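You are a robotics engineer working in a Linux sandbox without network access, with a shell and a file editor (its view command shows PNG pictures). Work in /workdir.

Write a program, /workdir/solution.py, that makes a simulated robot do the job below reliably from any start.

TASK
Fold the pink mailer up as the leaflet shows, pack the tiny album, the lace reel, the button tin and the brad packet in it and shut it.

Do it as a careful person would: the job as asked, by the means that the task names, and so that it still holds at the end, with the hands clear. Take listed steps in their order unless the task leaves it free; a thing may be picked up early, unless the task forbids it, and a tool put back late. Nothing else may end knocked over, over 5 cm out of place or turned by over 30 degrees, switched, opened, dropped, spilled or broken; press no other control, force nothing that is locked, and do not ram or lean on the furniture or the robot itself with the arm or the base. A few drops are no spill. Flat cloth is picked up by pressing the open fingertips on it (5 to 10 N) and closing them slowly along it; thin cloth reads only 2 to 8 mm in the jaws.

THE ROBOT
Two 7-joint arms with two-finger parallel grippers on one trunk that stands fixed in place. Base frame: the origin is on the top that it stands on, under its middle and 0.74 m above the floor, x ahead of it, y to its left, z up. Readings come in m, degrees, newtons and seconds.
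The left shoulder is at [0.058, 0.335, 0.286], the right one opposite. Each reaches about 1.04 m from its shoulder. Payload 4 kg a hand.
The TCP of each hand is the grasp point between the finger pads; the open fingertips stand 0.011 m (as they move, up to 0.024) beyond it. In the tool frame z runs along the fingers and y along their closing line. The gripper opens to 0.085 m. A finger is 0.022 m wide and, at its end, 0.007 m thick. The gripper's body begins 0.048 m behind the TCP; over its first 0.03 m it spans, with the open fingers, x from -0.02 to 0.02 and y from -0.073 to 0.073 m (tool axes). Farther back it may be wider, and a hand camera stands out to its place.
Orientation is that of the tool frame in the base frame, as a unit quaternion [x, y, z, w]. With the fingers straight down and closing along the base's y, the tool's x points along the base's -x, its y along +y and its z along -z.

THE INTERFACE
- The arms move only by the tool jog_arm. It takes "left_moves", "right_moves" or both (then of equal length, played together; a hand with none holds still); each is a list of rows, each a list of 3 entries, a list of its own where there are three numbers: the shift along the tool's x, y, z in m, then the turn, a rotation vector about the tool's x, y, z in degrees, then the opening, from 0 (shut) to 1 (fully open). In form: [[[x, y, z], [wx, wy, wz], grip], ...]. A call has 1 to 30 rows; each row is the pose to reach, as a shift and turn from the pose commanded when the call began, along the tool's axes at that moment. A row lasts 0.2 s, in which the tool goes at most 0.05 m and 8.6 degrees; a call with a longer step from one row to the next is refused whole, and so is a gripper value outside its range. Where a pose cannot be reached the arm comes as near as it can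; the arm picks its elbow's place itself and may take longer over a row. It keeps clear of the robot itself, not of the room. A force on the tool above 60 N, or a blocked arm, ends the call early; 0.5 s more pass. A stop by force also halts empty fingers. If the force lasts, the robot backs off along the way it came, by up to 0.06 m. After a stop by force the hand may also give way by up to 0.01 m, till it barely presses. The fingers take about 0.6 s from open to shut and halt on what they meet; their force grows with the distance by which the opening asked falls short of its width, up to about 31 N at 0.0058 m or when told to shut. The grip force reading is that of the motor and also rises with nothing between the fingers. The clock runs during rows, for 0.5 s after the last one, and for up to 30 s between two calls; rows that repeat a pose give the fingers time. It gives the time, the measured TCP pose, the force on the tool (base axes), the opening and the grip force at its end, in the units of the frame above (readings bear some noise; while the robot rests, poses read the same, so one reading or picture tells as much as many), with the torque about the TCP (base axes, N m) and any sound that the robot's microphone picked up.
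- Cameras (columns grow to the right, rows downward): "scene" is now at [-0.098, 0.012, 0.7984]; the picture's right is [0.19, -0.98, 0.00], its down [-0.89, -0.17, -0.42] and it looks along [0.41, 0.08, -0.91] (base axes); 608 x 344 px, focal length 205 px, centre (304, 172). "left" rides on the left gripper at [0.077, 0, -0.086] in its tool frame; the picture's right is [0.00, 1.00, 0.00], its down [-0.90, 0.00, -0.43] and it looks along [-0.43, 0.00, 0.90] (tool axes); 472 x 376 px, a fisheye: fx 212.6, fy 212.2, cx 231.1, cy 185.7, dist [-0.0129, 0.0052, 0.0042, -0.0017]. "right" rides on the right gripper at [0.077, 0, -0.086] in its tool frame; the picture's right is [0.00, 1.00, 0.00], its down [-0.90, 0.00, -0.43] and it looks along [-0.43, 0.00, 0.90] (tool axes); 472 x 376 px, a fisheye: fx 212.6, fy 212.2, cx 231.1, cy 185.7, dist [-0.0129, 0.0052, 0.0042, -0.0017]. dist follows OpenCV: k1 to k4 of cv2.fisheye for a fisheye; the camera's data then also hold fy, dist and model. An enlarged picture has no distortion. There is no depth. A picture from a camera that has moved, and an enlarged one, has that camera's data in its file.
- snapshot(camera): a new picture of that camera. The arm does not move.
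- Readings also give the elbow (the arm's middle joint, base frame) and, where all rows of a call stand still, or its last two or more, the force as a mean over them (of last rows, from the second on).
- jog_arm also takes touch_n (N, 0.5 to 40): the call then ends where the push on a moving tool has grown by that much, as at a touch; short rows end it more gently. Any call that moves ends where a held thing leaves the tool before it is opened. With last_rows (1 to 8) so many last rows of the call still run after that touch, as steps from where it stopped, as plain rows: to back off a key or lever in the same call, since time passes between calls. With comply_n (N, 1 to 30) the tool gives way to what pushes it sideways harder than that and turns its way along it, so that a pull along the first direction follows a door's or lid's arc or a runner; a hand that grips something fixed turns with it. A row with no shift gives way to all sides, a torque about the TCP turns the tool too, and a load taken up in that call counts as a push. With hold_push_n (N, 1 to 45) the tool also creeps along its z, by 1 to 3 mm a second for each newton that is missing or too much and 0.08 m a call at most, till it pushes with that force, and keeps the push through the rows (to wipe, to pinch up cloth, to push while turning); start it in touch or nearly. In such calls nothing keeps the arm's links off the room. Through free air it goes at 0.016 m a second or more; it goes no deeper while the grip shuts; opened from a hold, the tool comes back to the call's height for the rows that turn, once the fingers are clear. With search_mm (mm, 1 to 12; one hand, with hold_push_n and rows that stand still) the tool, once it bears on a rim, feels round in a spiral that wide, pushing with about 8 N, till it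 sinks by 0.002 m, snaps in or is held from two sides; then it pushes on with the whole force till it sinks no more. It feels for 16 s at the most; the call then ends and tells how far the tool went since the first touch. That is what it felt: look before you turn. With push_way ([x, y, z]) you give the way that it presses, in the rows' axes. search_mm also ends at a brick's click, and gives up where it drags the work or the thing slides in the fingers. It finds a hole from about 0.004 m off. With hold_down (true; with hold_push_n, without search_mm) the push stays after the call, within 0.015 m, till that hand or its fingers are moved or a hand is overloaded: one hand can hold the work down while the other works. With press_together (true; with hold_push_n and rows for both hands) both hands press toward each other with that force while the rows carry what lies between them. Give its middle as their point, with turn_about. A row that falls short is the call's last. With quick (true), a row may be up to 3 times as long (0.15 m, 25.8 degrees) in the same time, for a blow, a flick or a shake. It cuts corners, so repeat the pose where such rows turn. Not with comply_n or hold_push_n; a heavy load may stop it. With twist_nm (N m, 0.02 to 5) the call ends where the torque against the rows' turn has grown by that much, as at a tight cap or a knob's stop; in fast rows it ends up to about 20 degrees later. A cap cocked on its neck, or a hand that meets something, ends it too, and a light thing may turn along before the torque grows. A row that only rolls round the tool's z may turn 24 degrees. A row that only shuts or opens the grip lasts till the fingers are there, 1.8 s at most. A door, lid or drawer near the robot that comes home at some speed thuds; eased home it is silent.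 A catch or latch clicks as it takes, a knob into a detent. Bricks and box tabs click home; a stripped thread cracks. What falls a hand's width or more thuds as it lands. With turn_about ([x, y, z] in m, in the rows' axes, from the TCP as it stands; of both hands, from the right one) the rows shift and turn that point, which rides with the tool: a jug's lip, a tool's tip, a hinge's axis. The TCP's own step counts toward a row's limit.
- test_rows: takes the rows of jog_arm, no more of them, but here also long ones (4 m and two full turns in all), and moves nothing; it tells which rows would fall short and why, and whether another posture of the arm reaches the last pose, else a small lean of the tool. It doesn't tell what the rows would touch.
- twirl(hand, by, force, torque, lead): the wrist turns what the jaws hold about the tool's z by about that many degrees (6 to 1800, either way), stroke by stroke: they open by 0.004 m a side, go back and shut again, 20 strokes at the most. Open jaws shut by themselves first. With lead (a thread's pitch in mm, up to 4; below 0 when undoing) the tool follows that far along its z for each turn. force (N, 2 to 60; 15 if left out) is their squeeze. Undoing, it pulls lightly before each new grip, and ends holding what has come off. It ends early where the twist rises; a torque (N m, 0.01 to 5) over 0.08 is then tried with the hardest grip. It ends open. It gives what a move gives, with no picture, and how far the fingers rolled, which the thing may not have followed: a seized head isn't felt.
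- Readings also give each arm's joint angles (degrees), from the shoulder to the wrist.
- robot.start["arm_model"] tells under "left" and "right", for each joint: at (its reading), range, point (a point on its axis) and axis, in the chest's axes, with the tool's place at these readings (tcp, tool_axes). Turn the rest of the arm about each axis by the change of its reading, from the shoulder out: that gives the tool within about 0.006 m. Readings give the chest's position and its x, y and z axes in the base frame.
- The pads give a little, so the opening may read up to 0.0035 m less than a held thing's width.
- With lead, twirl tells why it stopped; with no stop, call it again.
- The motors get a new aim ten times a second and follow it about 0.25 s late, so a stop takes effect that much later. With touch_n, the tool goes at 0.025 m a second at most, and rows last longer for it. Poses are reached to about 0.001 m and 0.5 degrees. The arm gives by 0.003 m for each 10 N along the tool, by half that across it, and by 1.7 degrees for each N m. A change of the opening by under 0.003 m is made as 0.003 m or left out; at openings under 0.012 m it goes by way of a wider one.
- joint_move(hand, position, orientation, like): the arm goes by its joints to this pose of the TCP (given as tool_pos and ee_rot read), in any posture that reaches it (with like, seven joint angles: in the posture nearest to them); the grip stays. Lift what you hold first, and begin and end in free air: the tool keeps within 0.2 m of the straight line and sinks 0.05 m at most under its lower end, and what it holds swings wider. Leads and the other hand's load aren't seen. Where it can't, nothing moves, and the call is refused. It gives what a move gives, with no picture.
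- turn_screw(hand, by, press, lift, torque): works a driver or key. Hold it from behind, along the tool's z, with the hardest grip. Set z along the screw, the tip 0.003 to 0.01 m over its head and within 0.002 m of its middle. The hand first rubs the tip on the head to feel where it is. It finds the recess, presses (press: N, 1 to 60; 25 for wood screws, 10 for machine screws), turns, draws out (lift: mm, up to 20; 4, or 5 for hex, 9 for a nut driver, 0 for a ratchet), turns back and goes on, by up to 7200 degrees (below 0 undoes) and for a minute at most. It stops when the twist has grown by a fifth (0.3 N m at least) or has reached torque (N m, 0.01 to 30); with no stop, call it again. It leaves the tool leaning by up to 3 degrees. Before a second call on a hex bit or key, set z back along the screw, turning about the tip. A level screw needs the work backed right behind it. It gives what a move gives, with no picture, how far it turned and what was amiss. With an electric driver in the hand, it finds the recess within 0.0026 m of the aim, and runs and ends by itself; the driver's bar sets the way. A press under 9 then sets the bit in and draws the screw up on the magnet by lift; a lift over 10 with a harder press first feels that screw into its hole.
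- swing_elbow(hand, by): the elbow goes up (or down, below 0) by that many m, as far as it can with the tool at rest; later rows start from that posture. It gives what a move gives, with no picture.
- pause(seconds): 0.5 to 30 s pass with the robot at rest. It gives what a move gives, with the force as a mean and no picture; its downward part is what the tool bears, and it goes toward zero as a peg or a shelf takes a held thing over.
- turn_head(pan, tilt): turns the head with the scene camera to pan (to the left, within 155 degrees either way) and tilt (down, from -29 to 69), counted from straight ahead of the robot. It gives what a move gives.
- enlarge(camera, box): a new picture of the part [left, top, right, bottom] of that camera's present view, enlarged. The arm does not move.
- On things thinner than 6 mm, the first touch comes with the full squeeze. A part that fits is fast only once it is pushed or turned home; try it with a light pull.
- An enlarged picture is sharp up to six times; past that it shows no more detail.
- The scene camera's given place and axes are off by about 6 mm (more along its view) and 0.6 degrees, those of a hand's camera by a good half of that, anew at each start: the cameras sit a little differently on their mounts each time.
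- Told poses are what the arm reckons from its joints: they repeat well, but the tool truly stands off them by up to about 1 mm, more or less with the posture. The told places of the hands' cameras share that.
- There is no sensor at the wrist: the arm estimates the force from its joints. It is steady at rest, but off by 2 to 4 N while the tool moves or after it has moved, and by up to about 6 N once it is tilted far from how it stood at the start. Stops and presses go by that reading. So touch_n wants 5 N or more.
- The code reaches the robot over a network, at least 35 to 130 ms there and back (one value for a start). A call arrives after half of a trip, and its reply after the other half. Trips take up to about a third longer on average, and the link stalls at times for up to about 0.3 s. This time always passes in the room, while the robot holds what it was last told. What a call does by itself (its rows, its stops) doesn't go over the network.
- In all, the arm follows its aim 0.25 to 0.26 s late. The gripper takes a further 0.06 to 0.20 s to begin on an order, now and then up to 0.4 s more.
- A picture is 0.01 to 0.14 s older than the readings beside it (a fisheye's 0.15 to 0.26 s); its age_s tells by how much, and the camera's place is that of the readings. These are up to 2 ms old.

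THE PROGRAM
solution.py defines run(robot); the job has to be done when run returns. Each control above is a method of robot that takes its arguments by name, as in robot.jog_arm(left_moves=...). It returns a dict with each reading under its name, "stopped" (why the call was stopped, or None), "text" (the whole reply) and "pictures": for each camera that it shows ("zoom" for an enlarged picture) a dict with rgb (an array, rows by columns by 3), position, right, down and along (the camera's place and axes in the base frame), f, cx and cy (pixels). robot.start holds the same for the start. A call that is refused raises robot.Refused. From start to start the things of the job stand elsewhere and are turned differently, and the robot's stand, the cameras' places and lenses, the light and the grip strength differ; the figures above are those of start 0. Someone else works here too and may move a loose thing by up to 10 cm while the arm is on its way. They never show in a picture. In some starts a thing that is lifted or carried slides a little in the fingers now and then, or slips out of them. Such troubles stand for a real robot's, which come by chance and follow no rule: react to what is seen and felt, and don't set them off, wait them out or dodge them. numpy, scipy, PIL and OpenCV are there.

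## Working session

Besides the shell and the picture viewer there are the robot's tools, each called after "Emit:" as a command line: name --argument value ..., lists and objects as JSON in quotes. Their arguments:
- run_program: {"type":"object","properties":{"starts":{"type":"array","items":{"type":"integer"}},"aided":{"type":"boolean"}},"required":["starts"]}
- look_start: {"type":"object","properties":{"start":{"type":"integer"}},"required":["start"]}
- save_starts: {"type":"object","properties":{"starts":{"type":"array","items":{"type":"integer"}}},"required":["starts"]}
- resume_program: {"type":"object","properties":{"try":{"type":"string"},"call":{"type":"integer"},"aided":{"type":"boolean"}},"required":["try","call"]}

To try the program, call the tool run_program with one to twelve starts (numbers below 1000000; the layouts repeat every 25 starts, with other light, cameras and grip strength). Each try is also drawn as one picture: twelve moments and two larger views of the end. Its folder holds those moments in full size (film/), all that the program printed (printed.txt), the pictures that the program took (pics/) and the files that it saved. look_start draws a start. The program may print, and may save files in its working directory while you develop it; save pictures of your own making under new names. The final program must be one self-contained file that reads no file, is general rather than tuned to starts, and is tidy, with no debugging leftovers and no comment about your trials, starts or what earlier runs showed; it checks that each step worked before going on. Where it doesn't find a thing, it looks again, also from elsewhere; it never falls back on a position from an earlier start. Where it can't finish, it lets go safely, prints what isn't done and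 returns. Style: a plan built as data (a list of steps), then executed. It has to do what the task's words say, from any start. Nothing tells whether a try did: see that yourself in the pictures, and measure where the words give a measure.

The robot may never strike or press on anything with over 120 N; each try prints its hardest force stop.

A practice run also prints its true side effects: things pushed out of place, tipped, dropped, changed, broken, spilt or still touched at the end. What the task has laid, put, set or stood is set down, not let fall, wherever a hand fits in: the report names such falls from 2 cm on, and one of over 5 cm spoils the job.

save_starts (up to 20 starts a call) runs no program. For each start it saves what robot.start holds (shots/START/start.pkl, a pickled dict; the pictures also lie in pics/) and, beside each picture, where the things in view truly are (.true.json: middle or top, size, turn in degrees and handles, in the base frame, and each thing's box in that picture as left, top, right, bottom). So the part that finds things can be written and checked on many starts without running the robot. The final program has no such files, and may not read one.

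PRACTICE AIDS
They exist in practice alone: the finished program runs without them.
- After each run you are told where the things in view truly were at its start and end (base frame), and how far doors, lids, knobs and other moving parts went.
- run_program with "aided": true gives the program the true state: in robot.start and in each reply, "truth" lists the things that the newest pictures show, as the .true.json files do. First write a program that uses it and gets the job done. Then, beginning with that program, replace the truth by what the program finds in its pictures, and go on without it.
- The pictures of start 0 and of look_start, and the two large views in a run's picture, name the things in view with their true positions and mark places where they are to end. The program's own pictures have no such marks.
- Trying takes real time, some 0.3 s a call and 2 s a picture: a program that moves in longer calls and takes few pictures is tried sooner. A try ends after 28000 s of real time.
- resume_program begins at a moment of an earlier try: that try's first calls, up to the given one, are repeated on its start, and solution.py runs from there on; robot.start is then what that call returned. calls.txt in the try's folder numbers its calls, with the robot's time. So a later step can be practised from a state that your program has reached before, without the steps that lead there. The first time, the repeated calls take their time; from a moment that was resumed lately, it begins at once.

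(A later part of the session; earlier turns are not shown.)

Emit:
run_program --starts '[268,260,272,257,261,274]' --aided true

```text
start 268: the program ran to its end; ended at 603 s after 243 calls; force stops 0; side effects: none; picture: runs/104_start268/film.png
truly, at the start (base frame, m): pink mailer middle [0.254, -0.181, 0.002], turned -27.0 degrees; tiny album middle [0.576, -0.092, 0.014], turned 21.0 degrees; pink mailer inside top [0.256, -0.177, 0.003], turned -27.0 degrees; lace reel middle [0.657, -0.065, 0.014], turned 18.0 degrees; button tin middle [0.607, -0.187, 0.014], turned 10.0 degrees; brad packet middle [0.685, -0.161, 0.013], turned 14.0 degrees; pink mailer right inner wall middle [0.443, -0.278, 0.002], turned to 0.0 degrees (shut 90.0, open 0.0); pink mailer right wall top middle [0.412, -0.262, 0.002], turned to 0.0 degrees (shut 90.0, open 0.0); pink mailer right outer wall middle [0.38, -0.246, 0.002], turned to 0.0 degrees (shut 90.0, open 0.0); pink mailer right front ear middle [0.33, -0.33, 0.002], turned to -0.0 degrees (shut 90.0, open 0.0); pink mailer right back ear middle [0.419, -0.156, 0.002], turned to 0.0 degrees (shut 90.0, open 0.0); pink mailer right lid wing middle [0.453, -0.061, 0.002], turned to 0.0 degrees (shut 90.0, open 0.0); wooden goods platter middle [0.63, -0.127, 0.005], turned 18.0 degrees; pink mailer tuck flap middle [0.387, 0.077, 0.002], turned to -0.0 degrees (shut 90.0, open 0.0); mailer leaflet middle [0.388, 0.271, 0.133], turned -14.0 degrees; pink mailer lid middle [0.344, -0.006, 0.002], turned to 0.0 degrees (shut 90.0, open 0.0)
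truly, at the end (base frame, m): pink mailer middle [0.424, -0.003, 0.002], turned -99.0 degrees; tiny album middle [0.574, -0.095, 0.014], turned 21.0 degrees; pink mailer inside top [0.428, -0.004, 0.003], turned -99.0 degrees; lace reel middle [0.657, -0.066, 0.014], turned 18.0 degrees; button tin middle [0.607, -0.187, 0.014], turned 10.0 degrees; brad packet middle [0.685, -0.161, 0.013], turned 14.0 degrees; mailer leaflet middle [0.388, 0.271, 0.133], turned -14.0 degrees; pink mailer left lid wing middle [0.511, 0.105, 0.133], turned to 0.7 degrees (shut 90.0, open 0.0); pink mailer tuck flap middle [0.492, -0.015, 0.225], turned to -0.1 degrees (shut 90.0, open 0.0); pink mailer left wall top middle [0.442, 0.1, 0.066], turned to 92.7 degrees (shut 90.0, open 0.0); pink mailer right lid wing middle [0.471, -0.134, 0.133], turned to 0.8 degrees (shut 90.0, open 0.0); pink mailer left outer wall middle [0.442, 0.104, 0.034], turned to 89.6 degrees (shut 90.0, open 0.0); pink mailer left front ear middle [0.406, 0.106, 0.033], turned to 89.6 degrees (shut 90.0, open 0.0); pink mailer left inner wall middle [0.441, 0.097, 0.034], turned to 86.7 degrees (shut 90.0, open 0.0); pink mailer lid middle [0.491, -0.015, 0.132], turned to 0.2 degrees (shut 90.0, open 0.0); pink mailer left back ear middle [0.478, 0.094, 0.033], turned to 89.6 degrees (shut 90.0, open 0.0)
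truly, parts that move: pink mailer right inner wall turns from 90 (shut) to 0 (open) degrees: 0 at the start, 0 to 126.6 on the way, 86.4 at the end; pink mailer right wall top turns from 90 (shut) to 0 (open) degrees: 0 at the start, -0.1 to 94.1 on the way, 92.9 at the end; pink mailer right outer wall turns from 90 (shut) to 0 (open) degrees: 0 at the start, -0.2 to 90.4 on the way, 90.3 at the end; pink mailer right front ear turns from 90 (shut) to 0 (open) degrees: -0 at the start, -78.8 to 153.3 on the way, 89.9 at the end; pink mailer right back ear turns from 90 (shut) to 0 (open) degrees: 0 at the start, -47.9 to 150.3 on the way, 89.6 at the end; pink mailer right lid wing turns from 90 (shut) to 0 (open) degrees: 0 at the start, 0 to 1.3 on the way, 0.8 at the end; pink mailer tuck flap turns from 90 (shut) to 0 (open) degrees: -0 at the start, -0.1 to -0 on the way, -0.1 at the end; pink mailer lid turns from 90 (shut) to 0 (open) degrees: 0 at the start, -0.1 to 3 on the way, 0.2 at the end
calibrated: error [-0.3  0.9 -0.3] mount [-1.5 -0.6  3.6 -0.  -0.1 -0. ]
#36 t=113 hfwu R11 w6 -> 52 moved [2, 0, 1] fw=54
#49 t=145 ffw R56 w4 -> 94 moved [1, -1, 0] fw=94 lfe=-44 rfe=-44
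#62 t=176 DRAG l33 to [339, -300, -130] miss 2
#62 t=200 lbw R54 w1 -> 43 moved [2, -4, 0] bw=40 lfe=-44 rfe=-44
#83 t=248 fbw R21 w1 -> 95 moved [-2, 2, -1] lfe=-44 lbe=-26 rbe=-26
#96 t=272 DRAG r44 to [439, -301, -80] miss 1
#96 t=321 flbei L48 w0 -> 86 moved [1, 0, 0] bw=86 lbe=86 rfe=-43 rbe=-26
#123 t=339 flfei L43 w0 -> 87 moved [0, 0, 0] bw=86 lfe=87 lbe=86 rfe=-43 rbe=-26
#128 t=379 frbei R48 w0 -> 86 moved [1, -3, 0] bw=85 lfe=87 lbe=86 rbe=86
#141 t=395 frfei R26 w0 -> 88 moved [0, -1, 0] bw=85 lfe=87 lbe=86 rfe=87 rbe=86
#146 t=433 hliwu L90 w0 -> 20 moved [1, 1, 0] bw=85 liw=23 rfe=87 rbe=86
   heard 171 click, click
#161 t=474 rlsi L40 w0 -> 90 moved [4, 0, -1] bw=88 liw=86 rfe=87 rbe=86
#177 t=500 DRAG r47 to [420, -1, -100] miss 3
#177 t=534 hriwu R25 w0 -> 22 moved [1, 0, 0] bw=88 lwt=93 liw=86 riw=24
   heard 212 click, click
#202 t=583 rrsi R22 w0 -> 88 moved [4, -2, 1] lwt=93 liw=87 riw=86
   good 220 tiny album scene not seen
   good 222 tiny album scene not seen
   good 223 tiny album scene not seen
   good 224 tiny album scene not seen
   good 225 tiny album scene not seen
   good 228 tiny album scene not seen
   good 230 tiny album scene not seen
   good 231 tiny album scene not seen
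   good 232 tiny album scene not seen
   good 233 tiny album scene not seen
   good 236 tiny album scene not seen
   good 238 tiny album scene not seen
   good 239 tiny album scene not seen
   good 240 tiny album scene not seen
   good 241 tiny album scene not seen
#218 t=598 pack the tiny album False [ 40.2 132.2] 31
Stopped: the tiny album is not to be seen.
Not done: pack the tiny album; pack the lace reel; pack the button tin; pack the brad packet; bend the tuck; fold the left wing in; fold the right wing in; shut the lid

start 260: the program ran to its end; ended at 993 s after 420 calls; force stops 0; side effects: none; picture: runs/104_start260/film.png
truly, at the start (base frame, m): pink mailer middle [0.2, -0.165, 0.002], turned -176.0 degrees; tiny album middle [0.226, 0.107, 0.014], turned 51.0 degrees; pink mailer inside top [0.2, -0.169, 0.003], turned -176.0 degrees; lace reel middle [0.283, 0.171, 0.014], turned 48.0 degrees; button tin middle [0.3, 0.041, 0.014], turned 40.0 degrees; brad packet middle [0.355, 0.102, 0.013], turned 44.0 degrees; wooden goods platter middle [0.29, 0.104, 0.005], turned 48.0 degrees; pink mailer left inner wall middle [0.412, -0.151, 0.002], turned to 0.0 degrees (shut 90.0, open 0.0); pink mailer left back ear middle [0.341, -0.253, 0.002], turned to 0.0 degrees (shut 90.0, open 0.0); pink mailer left wall top middle [0.376, -0.153, 0.002], turned to 0.0 degrees (shut 90.0, open 0.0); pink mailer left lid wing middle [0.334, -0.354, 0.002], turned to 0.0 degrees (shut 90.0, open 0.0); pink mailer left outer wall middle [0.34, -0.155, 0.002], turned to -0.0 degrees (shut 90.0, open 0.0); pink mailer left front ear middle [0.328, -0.058, 0.002], turned to -0.0 degrees (shut 90.0, open 0.0); pink mailer back wall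 middle [0.207, -0.264, 0.002], turned to -0.0 degrees (shut 90.0, open 0.0); pink mailer lid middle [0.213, -0.361, 0.002], turned to 0.0 degrees (shut 90.0, open 0.0); pink mailer tuck flap middle [0.22, -0.455, 0.002], turned to -0.0 degrees (shut 90.0, open 0.0)
truly, at the end (base frame, m): pink mailer middle [0.372, -0.263, 0.002], turned -130.0 degrees; brad packet middle [0.42, -0.249, 0.012], turned -130.0 degrees; pink mailer right wall top middle [0.304, -0.343, 0.066], turned to 91.7 degrees (shut 90.0, open 0.0); pink mailer lid middle [0.372, -0.263, 0.064], turned to 90.9 degrees (shut 90.0, open 0.0); pink mailer back wall middle [0.422, -0.305, 0.034], turned to 91.1 degrees (shut 90.0, open 0.0); pink mailer right lid wing middle [0.31, -0.335, 0.04], turned to 93.7 degrees (shut 90.0, open 0.0); pink mailer right inner wall middle [0.307, -0.34, 0.034], turned to 87.6 degrees (shut 90.0, open 0.0); pink mailer right outer wall middle [0.302, -0.346, 0.034], turned to 89.6 degrees (shut 90.0, open 0.0); pink mailer left wall top middle [0.44, -0.182, 0.067], turned to 88.9 degrees (shut 90.0, open 0.0); pink mailer left lid wing middle [0.433, -0.19, 0.04], turned to 93.8 degrees (shut 90.0, open 0.0); pink mailer tuck flap middle [0.323, -0.221, 0.033], turned to 88.8 degrees (shut 90.0, open 0.0); pink mailer front wall middle [0.321, -0.219, 0.034], turned to 89.2 degrees (shut 90.0, open 0.0); pink mailer left inner wall middle [0.438, -0.185, 0.035], turned to 90.4 degrees (shut 90.0, open 0.0); pink mailer left outer wall middle [0.442, -0.18, 0.034], turned to 89.6 degrees (shut 90.0, open 0.0)
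truly, parts that move: pink mailer left inner wall turns from 90 (shut) to 0 (open) degrees: 0 at the start, 0 to 123.1 on the way, 90.4 at the end; pink mailer left back ear turns from 90 (shut) to 0 (open) degrees: 0 at the start, -27.8 to 150.1 on the way, 89.6 at the end; pink mailer left wall top turns from 90 (shut) to 0 (open) degrees: 0 at the start, 0 to 91.1 on the way, 88.9 at the end; pink mailer left lid wing turns from 90 (shut) to 0 (open) degrees: 0 at the start, -22.4 to 163.3 on the way, 93.8 at the end; pink mailer left outer wall turns from 90 (shut) to 0 (open) degrees: -0 at the start, -0.1 to 90.4 on the way, 89.6 at the end; pink mailer left front ear turns from 90 (shut) to 0 (open) degrees: -0 at the start, -75.4 to 152.8 on the way, 89.6 at the end; pink mailer back wall turns from 90 (shut) to 0 (open) degrees: -0 at the start, -0.3 to 147.8 on the way, 91.1 at the end; pink mailer lid turns from 90 (shut) to 0 (open) degrees: 0 at the start, -4.5 to 90.9 on the way, 90.9 at the end
calibrated: error [ 0.2 -0.4 -0.3] mount [ -5.2   0.8 -10.4  -0.4  -0.1  -0.2]
#36 t=110 hfwu L26 w0 -> 46 moved [0, -1, 0] fw=48
#49 t=147 ffw R16 w1 -> 92 moved [3, -5, -2] fw=93 rfe=-41
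#64 t=170 DRAG l29 to [350, -362, -90] miss 2
#64 t=202 lbw L52 w0 -> 43 moved [2, 0, 0] bw=40 rfe=-41
#85 t=246 fbw L90 w0 -> 91 moved [-2, -1, 0] lbe=-13 rfe=-41 rbe=-13
#97 t=289 flbei L42 w0 -> 86 moved [-1, 0, 0] bw=82 lbe=86 rfe=-41 rbe=-13
#114 t=312 flfei L34 w0 -> 87 moved [0, 0, 0] fw=88 bw=82 lfe=88 rfe=-41 rbe=-13
#120 t=352 frbei R27 w0 -> 85 moved [2, -3, 0] fw=88 bw=82 lfe=87 lbe=86 rbe=85
#134 t=371 DRAG r34 to [370, -402, 280] miss 1
#134 t=399 frfei R25 w0 -> 88 moved [3, -5, 0] fw=88 bw=81 lfe=87 lbe=86
#157 t=434 hliwu L74 w0 -> 20 moved [0, -1, 0] fw=88 bw=81 liw=23 rfe=88 rbe=85
#172 t=451 DRAG r37 to [370, -402, -100] miss 1
   heard 199 click, click
#172 t=500 rlsi L39 w0 -> 90 moved [5, -3, -2] bw=88 rfe=87 rbe=85
#203 t=538 hriwu R89 w0 -> 21 moved [2, -4, 0] bw=88
#220 t=564 DRAG r40 to [370, -462, 270] miss 3
   heard 249 click, click
#220 t=623 rrsi R12 w0 -> 87 moved [6, -7, 1] riw=86
   stopped 274 jog_arm stopped in row 5 (right hand): the force on the tool changed by as much as was asked; the commanded pose now lies on the row's line, as far along as the tool go
#255 t=677 pack the tiny album True [-0.   0.4] -1
   stopped 295 jog_arm stopped in row 5 (right hand): the force on the tool changed by as much as was asked; the commanded pose now lies on the row's line, as far along as the tool go
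#281 t=707 pack the lace reel True [-0.5  1.1] 33
   stopped 316 jog_arm stopped in row 5 (right hand): the force on the tool changed by as much as was asked; the commanded pose now lies on the row's line, as far along as the tool go
#302 t=749 pack the button tin True [0.5 0.2] -5
#323 t=765 DRAG r21 to [371, -302, 270] miss 2
#323 t=808 pack the brad packet True [-0.  -2.3] 1
#352 t=835 bt L82 w0 -> 66 moved [0, 0, 0] lw=-8 rwt=93 riw=87
#362 t=866 flwi L50 w0 -> 94 moved [-2, 0, 1] lw=94 rwt=93 riw=87
#372 t=909 frwi R45 w0 -> 94 moved [0, -3, -1] lw=94 rwt=92 rw=94
#386 t=937 DRAG r39 to [371, -262, 230] miss 2
#386 t=985 sl R32 w1 -> 92 moved [1, -2, 0] lw=94
The mailer is folded, packed and shut.

start 272: the program ran to its end; ended at 936 s after 396 calls; force stops 1, the hardest at 63 N; side effects: none; picture: runs/104_start272/film.png
truly, at the start (base frame, m): pink mailer middle [0.245, -0.171, 0.002], turned 112.0 degrees; tiny album middle [0.3, 0.164, 0.014], turned 160.0 degrees; pink mailer inside top [0.241, -0.172, 0.003], turned 112.0 degrees; lace reel middle [0.222, 0.197, 0.014], turned 157.0 degrees; button tin middle [0.339, 0.256, 0.014], turned 149.0 degrees; brad packet middle [0.263, 0.288, 0.013], turned 153.0 degrees; pink mailer front wall middle [0.336, -0.134, 0.002], turned to 0.0 degrees (shut 90.0, open 0.0); pink mailer right front ear middle [0.285, -0.009, 0.002], turned to -0.0 degrees (shut 90.0, open 0.0); pink mailer right outer wall middle [0.192, -0.04, 0.002], turned to 0.0 degrees (shut 90.0, open 0.0); pink mailer right wall top middle [0.179, -0.007, 0.002], turned to 0.0 degrees (shut 90.0, open 0.0); pink mailer left front ear middle [0.385, -0.26, 0.002], turned to -0.0 degrees (shut 90.0, open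 0.0); pink mailer right inner wall middle [0.166, 0.026, 0.002], turned to 0.0 degrees (shut 90.0, open 0.0); pink mailer left outer wall middle [0.297, -0.302, 0.002], turned to 0.0 degrees (shut 90.0, open 0.0); pink mailer back wall middle [0.152, -0.208, 0.002], turned to -0.0 degrees (shut 90.0, open 0.0); pink mailer right back ear middle [0.104, -0.082, 0.002], turned to 0.0 degrees (shut 90.0, open 0.0); wooden goods platter middle [0.282, 0.226, 0.005], turned 157.0 degrees
truly, at the end (base frame, m): pink mailer middle [0.373, -0.259, 0.002], turned -129.0 degrees; brad packet middle [0.42, -0.241, 0.012], turned -130.0 degrees; pink mailer right wall top middle [0.306, -0.34, 0.066], turned to 92.0 degrees (shut 90.0, open 0.0); pink mailer lid middle [0.373, -0.259, 0.064], turned to 90.9 degrees (shut 90.0, open 0.0); pink mailer back wall middle [0.424, -0.301, 0.034], turned to 91.1 degrees (shut 90.0, open 0.0); pink mailer right lid wing middle [0.313, -0.332, 0.04], turned to 96.1 degrees (shut 90.0, open 0.0); pink mailer right inner wall middle [0.308, -0.337, 0.034], turned to 87.4 degrees (shut 90.0, open 0.0); pink mailer right outer wall middle [0.304, -0.343, 0.034], turned to 89.6 degrees (shut 90.0, open 0.0); pink mailer left wall top middle [0.439, -0.178, 0.066], turned to 92.4 degrees (shut 90.0, open 0.0); pink mailer left lid wing middle [0.433, -0.185, 0.04], turned to 92.8 degrees (shut 90.0, open 0.0); pink mailer tuck flap middle [0.323, -0.218, 0.033], turned to 88.7 degrees (shut 90.0, open 0.0); pink mailer front wall middle [0.321, -0.216, 0.034], turned to 89.2 degrees (shut 90.0, open 0.0); pink mailer left inner wall middle [0.437, -0.181, 0.034], turned to 86.9 degrees (shut 90.0, open 0.0); pink mailer left outer wall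 middle [0.442, -0.175, 0.034], turned to 89.6 degrees (shut 90.0, open 0.0)
truly, parts that move: pink mailer front wall turns from 90 (shut) to 0 (open) degrees: 0 at the start, 0 to 160.3 on the way, 89.2 at the end; pink mailer right front ear turns from 90 (shut) to 0 (open) degrees: -0 at the start, -75.3 to 151.2 on the way, 89.6 at the end; pink mailer right outer wall turns from 90 (shut) to 0 (open) degrees: 0 at the start, -0.1 to 90.5 on the way, 89.6 at the end; pink mailer right wall top turns from 90 (shut) to 0 (open) degrees: 0 at the start, -0.4 to 94.2 on the way, 92 at the end; pink mailer left front ear turns from 90 (shut) to 0 (open) degrees: -0 at the start, -75.3 to 151.8 on the way, 89.6 at the end; pink mailer right inner wall turns from 90 (shut) to 0 (open) degrees: 0 at the start, 0 to 128.8 on the way, 87.4 at the end; pink mailer left outer wall turns from 90 (shut) to 0 (open) degrees: 0 at the start, -0.1 to 90.4 on the way, 89.6 at the end; pink mailer back wall turns from 90 (shut) to 0 (open) degrees: -0 at the start, -0.3 to 148 on the way, 91.1 at the end
calibrated: error [ 0.  -0.6 -0.1] mount [-4.5 -3.1  4.5 -0.1  0.5  0.4]
#36 t=102 hfwu R9 w0 -> 56 moved [-2, -4, 0] fw=58
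#50 t=129 ffw R49 w3 -> 93 moved [0, 0, 0] fw=93 lfe=-41 rfe=-41
#63 t=152 DRAG r33 to [352, -178, 270] miss 2
#63 t=182 lbw L27 w0 -> 44 moved [1, 1, 0] bw=41 lfe=-41 rfe=-41
#83 t=229 fbw L41 w0 -> 91 moved [-3, -1, 1] lbe=-13 rfe=-41 rbe=-13
#95 t=275 flbei L26 w0 -> 88 moved [-1, 0, 0] bw=83 lbe=86 rfe=-41 rbe=-13
#112 t=292 flfei L43 w0 -> 87 moved [0, 1, 0] fw=88 bw=83 lfe=87 lbe=86 rfe=-41 rbe=-13
#117 t=315 DRAG l76 to [371, -118, -50] miss 2
#117 t=345 frbei R48 w0 -> 87 moved [1, -1, 0] bw=82 lfe=87 lbe=86 rbe=86
#139 t=361 frfei R23 w0 -> 88 moved [0, 0, 0] fw=88 bw=82 lfe=87 lbe=86 rfe=86 rbe=86
#144 t=388 DRAG r30 to [372, -178, -100] miss 2
#144 t=413 hliwu L27 w0 -> 19 moved [0, -1, 0] bw=81 liw=23 rfe=86 rbe=86
   heard 177 click, click
   stopped 179 jog_arm stopped in row 15 (left hand): the force on the tool passed its limit at 63 N (the readings are from after the stop); the commanded pose is now the measured one
#167 t=452 rlsi L39 w0 -> 88 moved [4, 2, 0] bw=88 liw=86 rfe=86 rbe=86
#182 t=489 hriwu R28 w0 -> 21 moved [1, -1, 0] bw=88 lwt=93 liw=86 riw=24
#199 t=520 DRAG r50 to [371, -38, -40] miss 2
   heard 229 click, click
#199 t=593 rrsi R23 w0 -> 86 moved [3, 1, 1] lwt=93 liw=86 riw=86
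#234 t=614 DRAG l25 to [372, -258, -90] miss 1
   stopped 258 jog_arm stopped in row 5 (left hand): the force on the tool changed by as much as was asked; the commanded pose now lies on the row's line, as far along as the tool got
#234 t=652 pack the tiny album True [-1.  -1.6] -1
   stopped 280 jog_arm stopped in row 5 (right hand): the force on the tool changed by as much as was asked; the commanded pose now lies on the row's line, as far along as the tool go
#266 t=695 pack the lace reel True [0.3 0.1] 22
#287 t=729 pack the button tin True [ 0.3 -2.9] -78
#309 t=766 pack the brad packet True [ 0.6 -3.9] -1
#329 t=791 bt L69 w0 -> 66 moved [0, 0, 0] lw=-7 rwt=93 riw=86
#340 t=822 flwi L51 w0 -> 93 moved [0, 0, 0] lwt=93 lw=93 rwt=93 riw=86
#350 t=864 frwi R29 w0 -> 96 moved [-1, -2, -1] lwt=93 liw=87 lw=93 rwt=92 rw=96
#364 t=890 DRAG l24 to [372, -258, -130] miss 2
#364 t=928 sl R32 w1 -> 92 moved [1, -2, 0] lwt=92 liw=87 lw=93
The mailer is folded, packed and shut.

start 257: the program ran to its end; ended at 969 s after 434 calls; force stops 0; side effects: none; picture: runs/104_start257/film.png
truly, at the start (base frame, m): pink mailer middle [0.244, -0.297, 0.002], turned 88.0 degrees; tiny album middle [0.138, 0.115, 0.014], turned 89.0 degrees; pink mailer inside top [0.24, -0.297, 0.003], turned 88.0 degrees; lace reel middle [0.144, 0.2, 0.014], turned 86.0 degrees; button tin middle [0.238, 0.108, 0.014], turned 78.0 degrees; brad packet middle [0.244, 0.19, 0.013], turned 82.0 degrees; pink mailer front wall middle [0.343, -0.301, 0.002], turned to 0.0 degrees (shut 90.0, open 0.0); pink mailer left front ear middle [0.337, -0.436, 0.002], turned to -0.0 degrees (shut 90.0, open 0.0); pink mailer right front ear middle [0.346, -0.166, 0.002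], turned to -0.0 degrees (shut 90.0, open 0.0); pink mailer left outer wall middle [0.239, -0.438, 0.002], turned to 0.0 degrees (shut 90.0, open 0.0); pink mailer left wall top middle [0.237, -0.474, 0.002], turned to 0.0 degrees (shut 90.0, open 0.0); pink mailer left inner wall middle [0.236, -0.509, 0.002], turned to 0.0 degrees (shut 90.0, open 0.0); pink mailer right outer wall middle [0.249, -0.157, 0.002], turned to 0.0 degrees (shut 90.0, open 0.0); wooden goods platter middle [0.191, 0.151, 0.005], turned 86.0 degrees; pink mailer right inner wall middle [0.252, -0.085, 0.002], turned to 0.0 degrees (shut 90.0, open 0.0); pink mailer right wall top middle [0.25, -0.121, 0.002], turned to 0.0 degrees (shut 90.0, open 0.0)
truly, at the end (base frame, m): brad packet middle [0.419, -0.198, 0.012], turned -119.0 degrees; pink mailer right wall top middle [0.319, -0.313, 0.066], turned to 92.2 degrees (shut 90.0, open 0.0); pink mailer right lid wing middle [0.325, -0.303, 0.04], turned to 96.1 degrees (shut 90.0, open 0.0); pink mailer right outer wall middle [0.318, -0.316, 0.034], turned to 89.6 degrees (shut 90.0, open 0.0); pink mailer lid middle [0.372, -0.222, 0.064], turned to 90.9 degrees (shut 90.0, open 0.0); pink mailer right inner wall middle [0.321, -0.309, 0.034], turned to 87.2 degrees (shut 90.0, open 0.0); pink mailer back wall middle [0.429, -0.254, 0.034], turned to 91.1 degrees (shut 90.0, open 0.0); pink mailer left wall top middle [0.424, -0.13, 0.066], turned to 91.7 degrees (shut 90.0, open 0.0); pink mailer tuck flap middle [0.316, -0.19, 0.033], turned to 88.7 degrees (shut 90.0, open 0.0); pink mailer front wall middle [0.314, -0.188, 0.034], turned to 89.2 degrees (shut 90.0, open 0.0)
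truly, parts that move: pink mailer front wall turns from 90 (shut) to 0 (open) degrees: 0 at the start, 0 to 160.5 on the way, 89.2 at the end; pink mailer left front ear turns from 90 (shut) to 0 (open) degrees: -0 at the start, -76.1 to 152.9 on the way, 89.6 at the end; pink mailer right front ear turns from 90 (shut) to 0 (open) degrees: -0 at the start, -76.1 to 154.9 on the way, 89.6 at the end; pink mailer left outer wall turns from 90 (shut) to 0 (open) degrees: 0 at the start, -0.1 to 90.4 on the way, 89.6 at the end; pink mailer left wall top turns from 90 (shut) to 0 (open) degrees: 0 at the start, 0 to 93.7 on the way, 91.7 at the end; pink mailer left inner wall turns from 90 (shut) to 0 (open) degrees: 0 at the start, 0 to 124.9 on the way, 87.7 at the end; pink mailer right outer wall turns from 90 (shut) to 0 (open) degrees: 0 at the start, -0.1 to 90.4 on the way, 89.6 at the end; pink mailer right inner wall turns from 90 (shut) to 0 (open) degrees: 0 at the start, 0 to 126.8 on the way, 87.2 at the end
calibrated: error [-0.6 -0.9 -0.1] mount [ -5.9  -3.4 -14.8   0.3   0.1  -0.1]
#36 t=110 hfwu R9 w2 -> 51 moved [0, -2, 0] fw=53
#50 t=127 ffw R59 w3 -> 94 moved [0, -1, 0] fw=93 lfe=-42 rfe=-42
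#57 t=154 DRAG r42 to [351, -420, -90] miss 2
#57 t=182 lbw L51 w0 -> 43 moved [2, 0, 0] bw=41 lfe=-42 rfe=-42
#78 t=230 fbw L56 w0 -> 90 moved [-2, -1, 1] lbe=-13 rfe=-42 rbe=-13
#92 t=272 flbei L48 w0 -> 84 moved [-1, 0, 0] bw=83 lbe=85 rfe=-42 rbe=-13
#110 t=315 flfei L43 w0 -> 86 moved [0, 0, 0] fw=88 bw=83 lfe=87 rfe=-42 rbe=-13
#126 t=345 frbei R51 w0 -> 84 moved [2, -4, 0] fw=88 bw=82 lfe=87 lbe=85 rbe=85
#140 t=365 DRAG r57 to [371, -420, 280] miss 1
#140 t=393 frfei R33 w0 -> 89 moved [2, -5, 0] fw=88 bw=81 lfe=87 lbe=85
#163 t=428 hliwu L79 w0 -> 20 moved [0, -1, 0] fw=88 bw=81 liw=22 rbe=85
#178 t=446 DRAG r37 to [371, -400, -100] miss 1
   heard 203 click, click
#178 t=494 rlsi L39 w0 -> 90 moved [3, -2, -1] bw=88 liw=87 rbe=84
#209 t=533 hriwu R95 w0 -> 21 moved [3, -4, 0] bw=88 lwt=93 liw=87
#226 t=559 DRAG r16 to [371, -40, -40] miss 1
   heard 254 click, click
#226 t=624 rrsi R22 w0 -> 86 moved [2, 0, 1] lwt=92 liw=87 riw=86
   good 281 tiny album scene error [5.4 6.  0.4]
#259 t=660 pack the tiny album True [-0.8  0.4] 0
#281 t=681 pack the lace reel False [-291.6   66.2] -55
pack the lace reel: the lace reel is not in the fingers
   good 294 lace reel scene not seen
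#293 t=713 pack the lace reel True [ 0.6 -1.8] -19
#315 t=731 DRAG l34 to [371, -240, -80] miss 3
#315 t=763 pack the button tin True [1.4 0.3] 33
#344 t=799 pack the brad packet True [0.1 0.3] 0
#365 t=840 bt L24 w0 -> 65 moved [0, 0, 0] t=63 lwt=92 lw=-7 rwt=93 riw=86
#378 t=861 flwi L26 w0 -> 92 moved [-1, -1, 1] lwt=92 liw=88 lw=93 rwt=93 riw=86
#385 t=893 frwi R33 w0 -> 96 moved [-2, -3, -2] lwt=92 liw=88 lw=93 rwt=93 riw=87 rw=96
   REFUSED joint_move it found no way there; nothing moved
#399 t=922 DRAG l30 to [371, -220, -120] miss 2
#399 t=961 sl R33 w1 -> 92 moved [1, -1, 1] lwt=92 liw=88 lw=93 riw=87 rw=96
The mailer is folded, packed and shut.

start 261: the program ran to its end; ended at 989 s after 421 calls; force stops 1, the hardest at 60 N; side effects: none; picture: runs/104_start261/film.png
truly, at the start (base frame, m): pink mailer middle [0.169, -0.081, 0.002], turned 37.0 degrees; tiny album middle [0.451, 0.37, 0.014], turned -101.0 degrees; pink mailer inside top [0.167, -0.078, 0.003], turned 37.0 degrees; lace reel middle [0.431, 0.287, 0.014], turned -104.0 degrees; button tin middle [0.354, 0.393, 0.014], turned -112.0 degrees; brad packet middle [0.334, 0.314, 0.013], turned -108.0 degrees; pink mailer right inner wall middle [0.339, 0.046, 0.002], turned to 0.0 degrees (shut 90.0, open 0.0); pink mailer right wall top middle [0.311, 0.025, 0.002], turned to 0.0 degrees (shut 90.0, open 0.0); pink mailer right outer wall middle [0.282, 0.003, 0.002], turned to 0.0 degrees (shut 90.0, open 0.0); pink mailer right front ear middle [0.336, -0.079, 0.002], turned to -0.0 degrees (shut 90.0, open 0.0); pink mailer right back ear middle [0.218, 0.078, 0.002], turned to 0.0 degrees (shut 90.0, open 0.0); pink mailer front wall middle [0.228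, -0.16, 0.002], turned to 0.0 degrees (shut 90.0, open 0.0); pink mailer right lid wing middle [0.148, 0.15, 0.002], turned to 0.0 degrees (shut 90.0, open 0.0); pink mailer back wall middle [0.11, -0.002, 0.002], turned to -0.0 degrees (shut 90.0, open 0.0); wooden goods platter middle [0.393, 0.343, 0.005], turned -104.0 degrees; pink mailer lid middle [0.051, 0.076, 0.002], turned to 0.0 degrees (shut 90.0, open 0.0)
truly, at the end (base frame, m): pink mailer middle [0.459, 0.09, 0.002], turned -97.0 degrees; lace reel middle [0.44, 0.126, 0.013], turned 175.0 degrees; button tin middle [0.433, 0.055, 0.013], turned 48.0 degrees; brad packet middle [0.496, 0.127, 0.012], turned 84.0 degrees; wooden goods platter middle [0.387, 0.344, 0.005], turned -104.0 degrees; pink mailer left wall top middle [0.471, 0.194, 0.066], turned to 91.7 degrees (shut 90.0, open 0.0); pink mailer left outer wall middle [0.472, 0.198, 0.034], turned to 89.6 degrees (shut 90.0, open 0.0); pink mailer left lid wing middle [0.47, 0.185, 0.04], turned to 93.3 degrees (shut 90.0, open 0.0); pink mailer left inner wall middle [0.471, 0.19, 0.034], turned to 87.7 degrees (shut 90.0, open 0.0)
truly, parts that move: pink mailer right inner wall turns from 90 (shut) to 0 (open) degrees: 0 at the start, 0 to 126.1 on the way, 86.9 at the end; pink mailer right wall top turns from 90 (shut) to 0 (open) degrees: 0 at the start, -1.3 to 94.6 on the way, 92.5 at the end; pink mailer right outer wall turns from 90 (shut) to 0 (open) degrees: 0 at the start, -0.1 to 90.4 on the way, 89.6 at the end; pink mailer right front ear turns from 90 (shut) to 0 (open) degrees: -0 at the start, -76.1 to 150.1 on the way, 89.6 at the end; pink mailer right back ear turns from 90 (shut) to 0 (open) degrees: 0 at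 the start, -42.8 to 151.2 on the way, 89.6 at the end; pink mailer front wall turns from 90 (shut) to 0 (open) degrees: 0 at the start, 0 to 160.5 on the way, 89.2 at the end; pink mailer right lid wing turns from 90 (shut) to 0 (open) degrees: 0 at the start, -21.7 to 162.1 on the way, 93 at the end; pink mailer back wall turns from 90 (shut) to 0 (open) degrees: -0 at the start, -0 to 151.5 on the way, 91.2 at the end
calibrated: error [ 0.8 -2.3 -0.2] mount [ 3.  -4.1 -1.9 -0.2  0.2 -0.3]
#36 t=94 hfwu L32 w2 -> 51 moved [-1, 2, 0] fw=53
#49 t=136 ffw R13 w2 -> 94 moved [0, 0, 0] fw=93 lfe=-42 rfe=-42
#64 t=154 DRAG l108 to [320, -38, -105] miss 0
#64 t=183 lbw R76 w1 -> 42 moved [2, -1, 0] bw=40 lfe=-42 rfe=-42
#84 t=227 fbw R25 w1 -> 93 moved [-2, 0, -1] lfe=-42 lbe=-22 rbe=-22
#96 t=260 flbei L27 w0 -> 88 moved [-1, 1, 0] bw=85 lbe=88 rfe=-42 rbe=-22
#109 t=282 DRAG r91 to [405, 47, -135] miss 2
#109 t=311 flfei L43 w0 -> 88 moved [1, 1, 0] fw=88 bw=85 lfe=88 lbe=88 rfe=-42 rbe=-22
#129 t=334 DRAG r81 to [504, 117, -125] miss 2
#129 t=378 frbei R24 w0 -> 87 moved [1, 0, 0] bw=84 lfe=87 lbe=88 rbe=87
#154 t=402 frfei R42 w0 -> 87 moved [1, 0, 0] fw=88 bw=84 lfe=87 lbe=88 rfe=87
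#161 t=441 hliwu L70 w0 -> 20 moved [2, 2, 0] fw=88 bw=84 liw=20 rfe=86 rbe=87
#176 t=464 DRAG r76 to [391, 4, -135] miss 2
   heard 201 click, click
#176 t=516 rlsi L32 w0 -> 87 moved [4, -1, -2] bw=88 liw=87 rfe=86 rbe=87
#206 t=534 DRAG r160 to [391, 4, -145] miss 1
#206 t=580 hriwu L40 w0 -> 13 moved [4, 3, 0] bw=88 lwt=93 liw=87 rfe=86
#231 t=601 hriwu L43 w0 -> 18 moved [0, 0, 0] bw=88 lwt=93 liw=87 rfe=86
#240 t=619 DRAG r166 to [448, 89, -95] miss 1
   heard 272 click, click
   stopped 274 jog_arm stopped in row 13 (right hand): the force on the tool passed its limit at 60 N (the readings are from after the stop); the commanded pose is now the measured on
#240 t=687 rrsi R39 w0 -> 87 moved [9, -4, -1] lwt=92 liw=87 riw=86
   stopped 292 jog_arm stopped in row 5 (left hand): the force on the tool changed by as much as was asked; the commanded pose now lies on the row's line, as far along as the tool got
#277 t=724 pack the tiny album True [-0.6  0.9] 0
#298 t=750 pack the lace reel True [-0.   0.2] -89
#317 t=788 pack the button tin True [-0.7  0.7] -36
   stopped 350 jog_arm stopped in row 5 (left hand): the force on the tool changed by as much as was asked; the commanded pose now lies on the row's line, as far along as the tool got
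#337 t=824 pack the brad packet True [-0.9  0.5] 0
#356 t=850 bt R65 w1 -> 67 moved [1, 0, 0] lwt=94 liw=87 rw=-7
#367 t=893 flwi L42 w0 -> 92 moved [3, 3, -1] lwt=92 lw=93 rwt=93 riw=86 rw=-7
#384 t=931 frwi R28 w0 -> 93 moved [0, -1, 0] lwt=93 liw=87 lw=93 rwt=93 rw=93
#399 t=979 sl L15 w0 -> 92 moved [0, 1, 0] rwt=92 riw=87 rw=93
The mailer is folded, packed and shut.

start 274: the program ran to its end; ended at 971 s after 421 calls; force stops 0; side effects: none; picture: runs/104_start274/film.png
truly, at the start (base frame, m): pink mailer middle [0.205, -0.105, 0.002], turned 106.0 degrees; tiny album middle [0.236, 0.293, 0.014], turned 34.0 degrees; pink mailer inside top [0.201, -0.106, 0.003], turned 106.0 degrees; lace reel middle [0.309, 0.337, 0.014], turned 31.0 degrees; button tin middle [0.288, 0.208, 0.014], turned 23.0 degrees; brad packet middle [0.358, 0.25, 0.013], turned 27.0 degrees; pink mailer right front ear middle [0.261, 0.051, 0.002], turned to -0.0 degrees (shut 90.0, open 0.0); pink mailer front wall middle [0.3, -0.078, 0.002], turned to 0.0 degrees (shut 90.0, open 0.0); pink mailer right outer wall middle [0.166, 0.03, 0.002], turned to 0.0 degrees (shut 90.0, open 0.0); pink mailer right wall top middle [0.156, 0.065, 0.002], turned to 0.0 degrees (shut 90.0, open 0.0); pink mailer right inner wall middle [0.146, 0.099, 0.002], turned to 0.0 degrees (shut 90.0, open 0.0); pink mailer left front ear middle [0.336, -0.208, 0.002], turned to -0.0 degrees (shut 90.0, open 0.0); wooden goods platter middle [0.296, 0.271, 0.005], turned 31.0 degrees; pink mailer right back ear middle [0.074, -0.003, 0.002], turned to 0.0 degrees (shut 90.0, open 0.0); pink mailer left outer wall middle [0.244, -0.241, 0.002], turned to 0.0 degrees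 (shut 90.0, open 0.0); pink mailer back wall middle [0.109, -0.133, 0.002], turned to -0.0 degrees (shut 90.0, open 0.0)
truly, at the end (base frame, m): brad packet middle [0.418, -0.194, 0.012], turned -121.0 degrees; pink mailer right wall top middle [0.317, -0.31, 0.066], turned to 91.9 degrees (shut 90.0, open 0.0); pink mailer right lid wing middle [0.323, -0.3, 0.04], turned to 98.7 degrees (shut 90.0, open 0.0); pink mailer right outer wall middle [0.316, -0.313, 0.034], turned to 89.6 degrees (shut 90.0, open 0.0); pink mailer lid middle [0.37, -0.22, 0.064], turned to 90.9 degrees (shut 90.0, open 0.0); pink mailer right inner wall middle [0.319, -0.307, 0.034], turned to 87.4 degrees (shut 90.0, open 0.0); pink mailer back wall middle [0.427, -0.253, 0.034], turned to 91.1 degrees (shut 90.0, open 0.0); wooden goods platter middle [0.301, 0.265, 0.005], turned 34.0 degrees; pink mailer left wall top middle [0.423, -0.129, 0.066], turned to 92.1 degrees (shut 90.0, open 0.0); pink mailer tuck flap middle [0.315, -0.187, 0.033], turned to 88.8 degrees (shut 90.0, open 0.0); pink mailer front wall middle [0.312, -0.186, 0.034], turned to 89.2 degrees (shut 90.0, open 0.0)
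truly, parts that move: pink mailer right front ear turns from 90 (shut) to 0 (open) degrees: -0 at the start, -76.6 to 149.1 on the way, 89.6 at the end; pink mailer front wall turns from 90 (shut) to 0 (open) degrees: 0 at the start, 0 to 160.7 on the way, 89.2 at the end; pink mailer right outer wall turns from 90 (shut) to 0 (open) degrees: 0 at the start, -0.1 to 90.4 on the way, 89.6 at the end; pink mailer right wall top turns from 90 (shut) to 0 (open) degrees: 0 at the start, -0.3 to 94.6 on the way, 91.9 at the end; pink mailer right inner wall turns from 90 (shut) to 0 (open) degrees: 0 at the start, 0 to 125.9 on the way, 87.4 at the end; pink mailer left front ear turns from 90 (shut) to 0 (open) degrees: -0 at the start, -76.6 to 151.6 on the way, 89.6 at the end; pink mailer right back ear turns from 90 (shut) to 0 (open) degrees: 0 at the start, -25 to 151.4 on the way, 89.6 at the end; pink mailer left outer wall turns from 90 (shut) to 0 (open) degrees: 0 at the start, -0.1 to 90.4 on the way, 89.6 at the end
calibrated: error [-1.  -0.1  0.3] mount [-1.3 -7.1 -4.6 -0.6  0.8 -0.1]
   track 50 error [-0.8  0.3  0.1] rbe -72/0
#36 t=100 hfwu R7 w0 -> 52 moved [-2, -2, 1] fw=57
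   REFUSED joint_move it found no way there; nothing moved
   REFUSED joint_move it found no way there; nothing moved
   REFUSED joint_move it found no way there; nothing moved
   REFUSED joint_move it found no way there; nothing moved
#50 t=142 ffw R35 w8 -> 92 moved [0, -1, 0] fw=94 lfe=-42 rfe=-42
#68 t=172 DRAG r20 to [352, -438, -90] miss 2
   track 91 error [2.  1.  0.6] rbe -40/0
#68 t=200 lbw L48 w0 -> 44 moved [2, 0, 0] bw=41 lfe=-42 rfe=-42
#91 t=248 fbw L52 w0 -> 89 moved [-4, -3, 1] lbe=-12 rfe=-42 rbe=-12
#105 t=291 flbei L48 w0 -> 86 moved [0, 0, 0] bw=82 lbe=85 rfe=-42 rbe=-11
#122 t=333 flfei L35 w0 -> 86 moved [0, 0, 0] fw=87 bw=82 lfe=86 rfe=-42 rbe=-11
#139 t=366 frbei R43 w0 -> 86 moved [2, -6, 0] fw=87 bw=81 lfe=86 lbe=85 rbe=87
#152 t=386 frfei R25 w0 -> 85 moved [0, -1, 0] fw=88 bw=81 lfe=86 lbe=85
#158 t=421 hliwu L70 w0 -> 21 moved [0, 0, 0] fw=88 bw=81 liw=22 rfe=85 rbe=86
#173 t=438 DRAG r37 to [372, -398, -100] miss 1
   heard 198 click, click
#173 t=486 rlsi L39 w0 -> 90 moved [3, -1, -1] bw=88 liw=86 rfe=85 rbe=86
#203 t=524 hriwu R95 w0 -> 23 moved [3, -5, 0] bw=88 lwt=93 liw=86
#220 t=549 DRAG r16 to [369, 22, -50] miss 2
   heard 248 click, click
#220 t=614 rrsi R21 w0 -> 86 moved [2, 1, 1] lwt=93 liw=87 riw=87
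   stopped 272 jog_arm stopped in row 5 (left hand): the force on the tool changed by as much as was asked; the commanded pose now lies on the row's line, as far along as the tool got
#253 t=666 pack the tiny album True [ 0.5 -2.4] 0
   good 283 lace reel left error [7.5 4.  0. ]
#279 t=710 pack the lace reel True [-0.4  5.3] -41
#301 t=730 DRAG l35 to [371, -238, -80] miss 2
#301 t=764 pack the button tin True [ 0.5 -2. ] -5
   stopped 345 jog_arm stopped in row 4 (left hand): the force on the tool changed by as much as was asked; the commanded pose now lies on the row's line, as far along as the tool got
#331 t=799 pack the brad packet True [0.7 0.3] -2
#352 t=840 bt L22 w0 -> 66 moved [0, 0, 0] lw=-7 rwt=92 riw=87
#364 t=862 flwi L26 w0 -> 93 moved [-1, -1, 1] lwt=92 lw=93 rwt=93 riw=87
#371 t=894 frwi R32 w0 -> 99 moved [-2, -4, -2] lwt=92 liw=87 lw=93 rwt=92 riw=87 rw=99
#385 t=924 DRAG l31 to [371, -218, -120] miss 2
#385 t=964 sl R33 w1 -> 92 moved [0, -1, 0] lwt=92 liw=87 lw=93
The mailer is folded, packed and shut.
```

```bash
cd /workdir; ls; ls src dev; wc -l src/*; ls runs | tail -20
```

```text
dev
geo.py
montage.py
pics
rect.py
runs
sheet.py
shots
solution.py
src
start0
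tops.py
dev:
aid.py
build.py
clear.py
core.py
dbg.py
dryall.sh
e1.py
e10.py
e11.py
e12.py
e13.py
e14.py
e15.py
e16.py
e17.py
e18.py
e19.py
e2.py
e20.py
e3.py
e4.py
e5.py
e6.py
e7.py
e8.py
e9.py
expo.py
expo2.py
fake.py
kin.py
lib0.py
load.py
logs.py
sub.py
t104.py
tgoods.py
tgoods2.py
thook.py
thook2.py
tleaf.py
tsurvey.py
ttrack.py
x1.py
x2.py

src:
a_basics.py
b_arm.py
c_mailer.py
d_vision.py
e_goods.py
f_strokes.py
g_planner.py
h_hands.py
h_zeyes.py
i_job.py
   159 src/a_basics.py
   119 src/b_arm.py
    84 src/c_mailer.py
   373 src/d_vision.py
   111 src/e_goods.py
   301 src/f_strokes.py
   275 src/g_planner.py
   134 src/h_hands.py
   134 src/h_zeyes.py
   346 src/i_job.py
  2036 total
093_start215
093_start217
093_start218
093_start222
094_start222
095_start222
096_start222
097_start222
098_start222
099_start222
100_start18
101_start18
102_start18
103_start18
104_start257
104_start260
104_start261
104_start268
104_start272
104_start274
```

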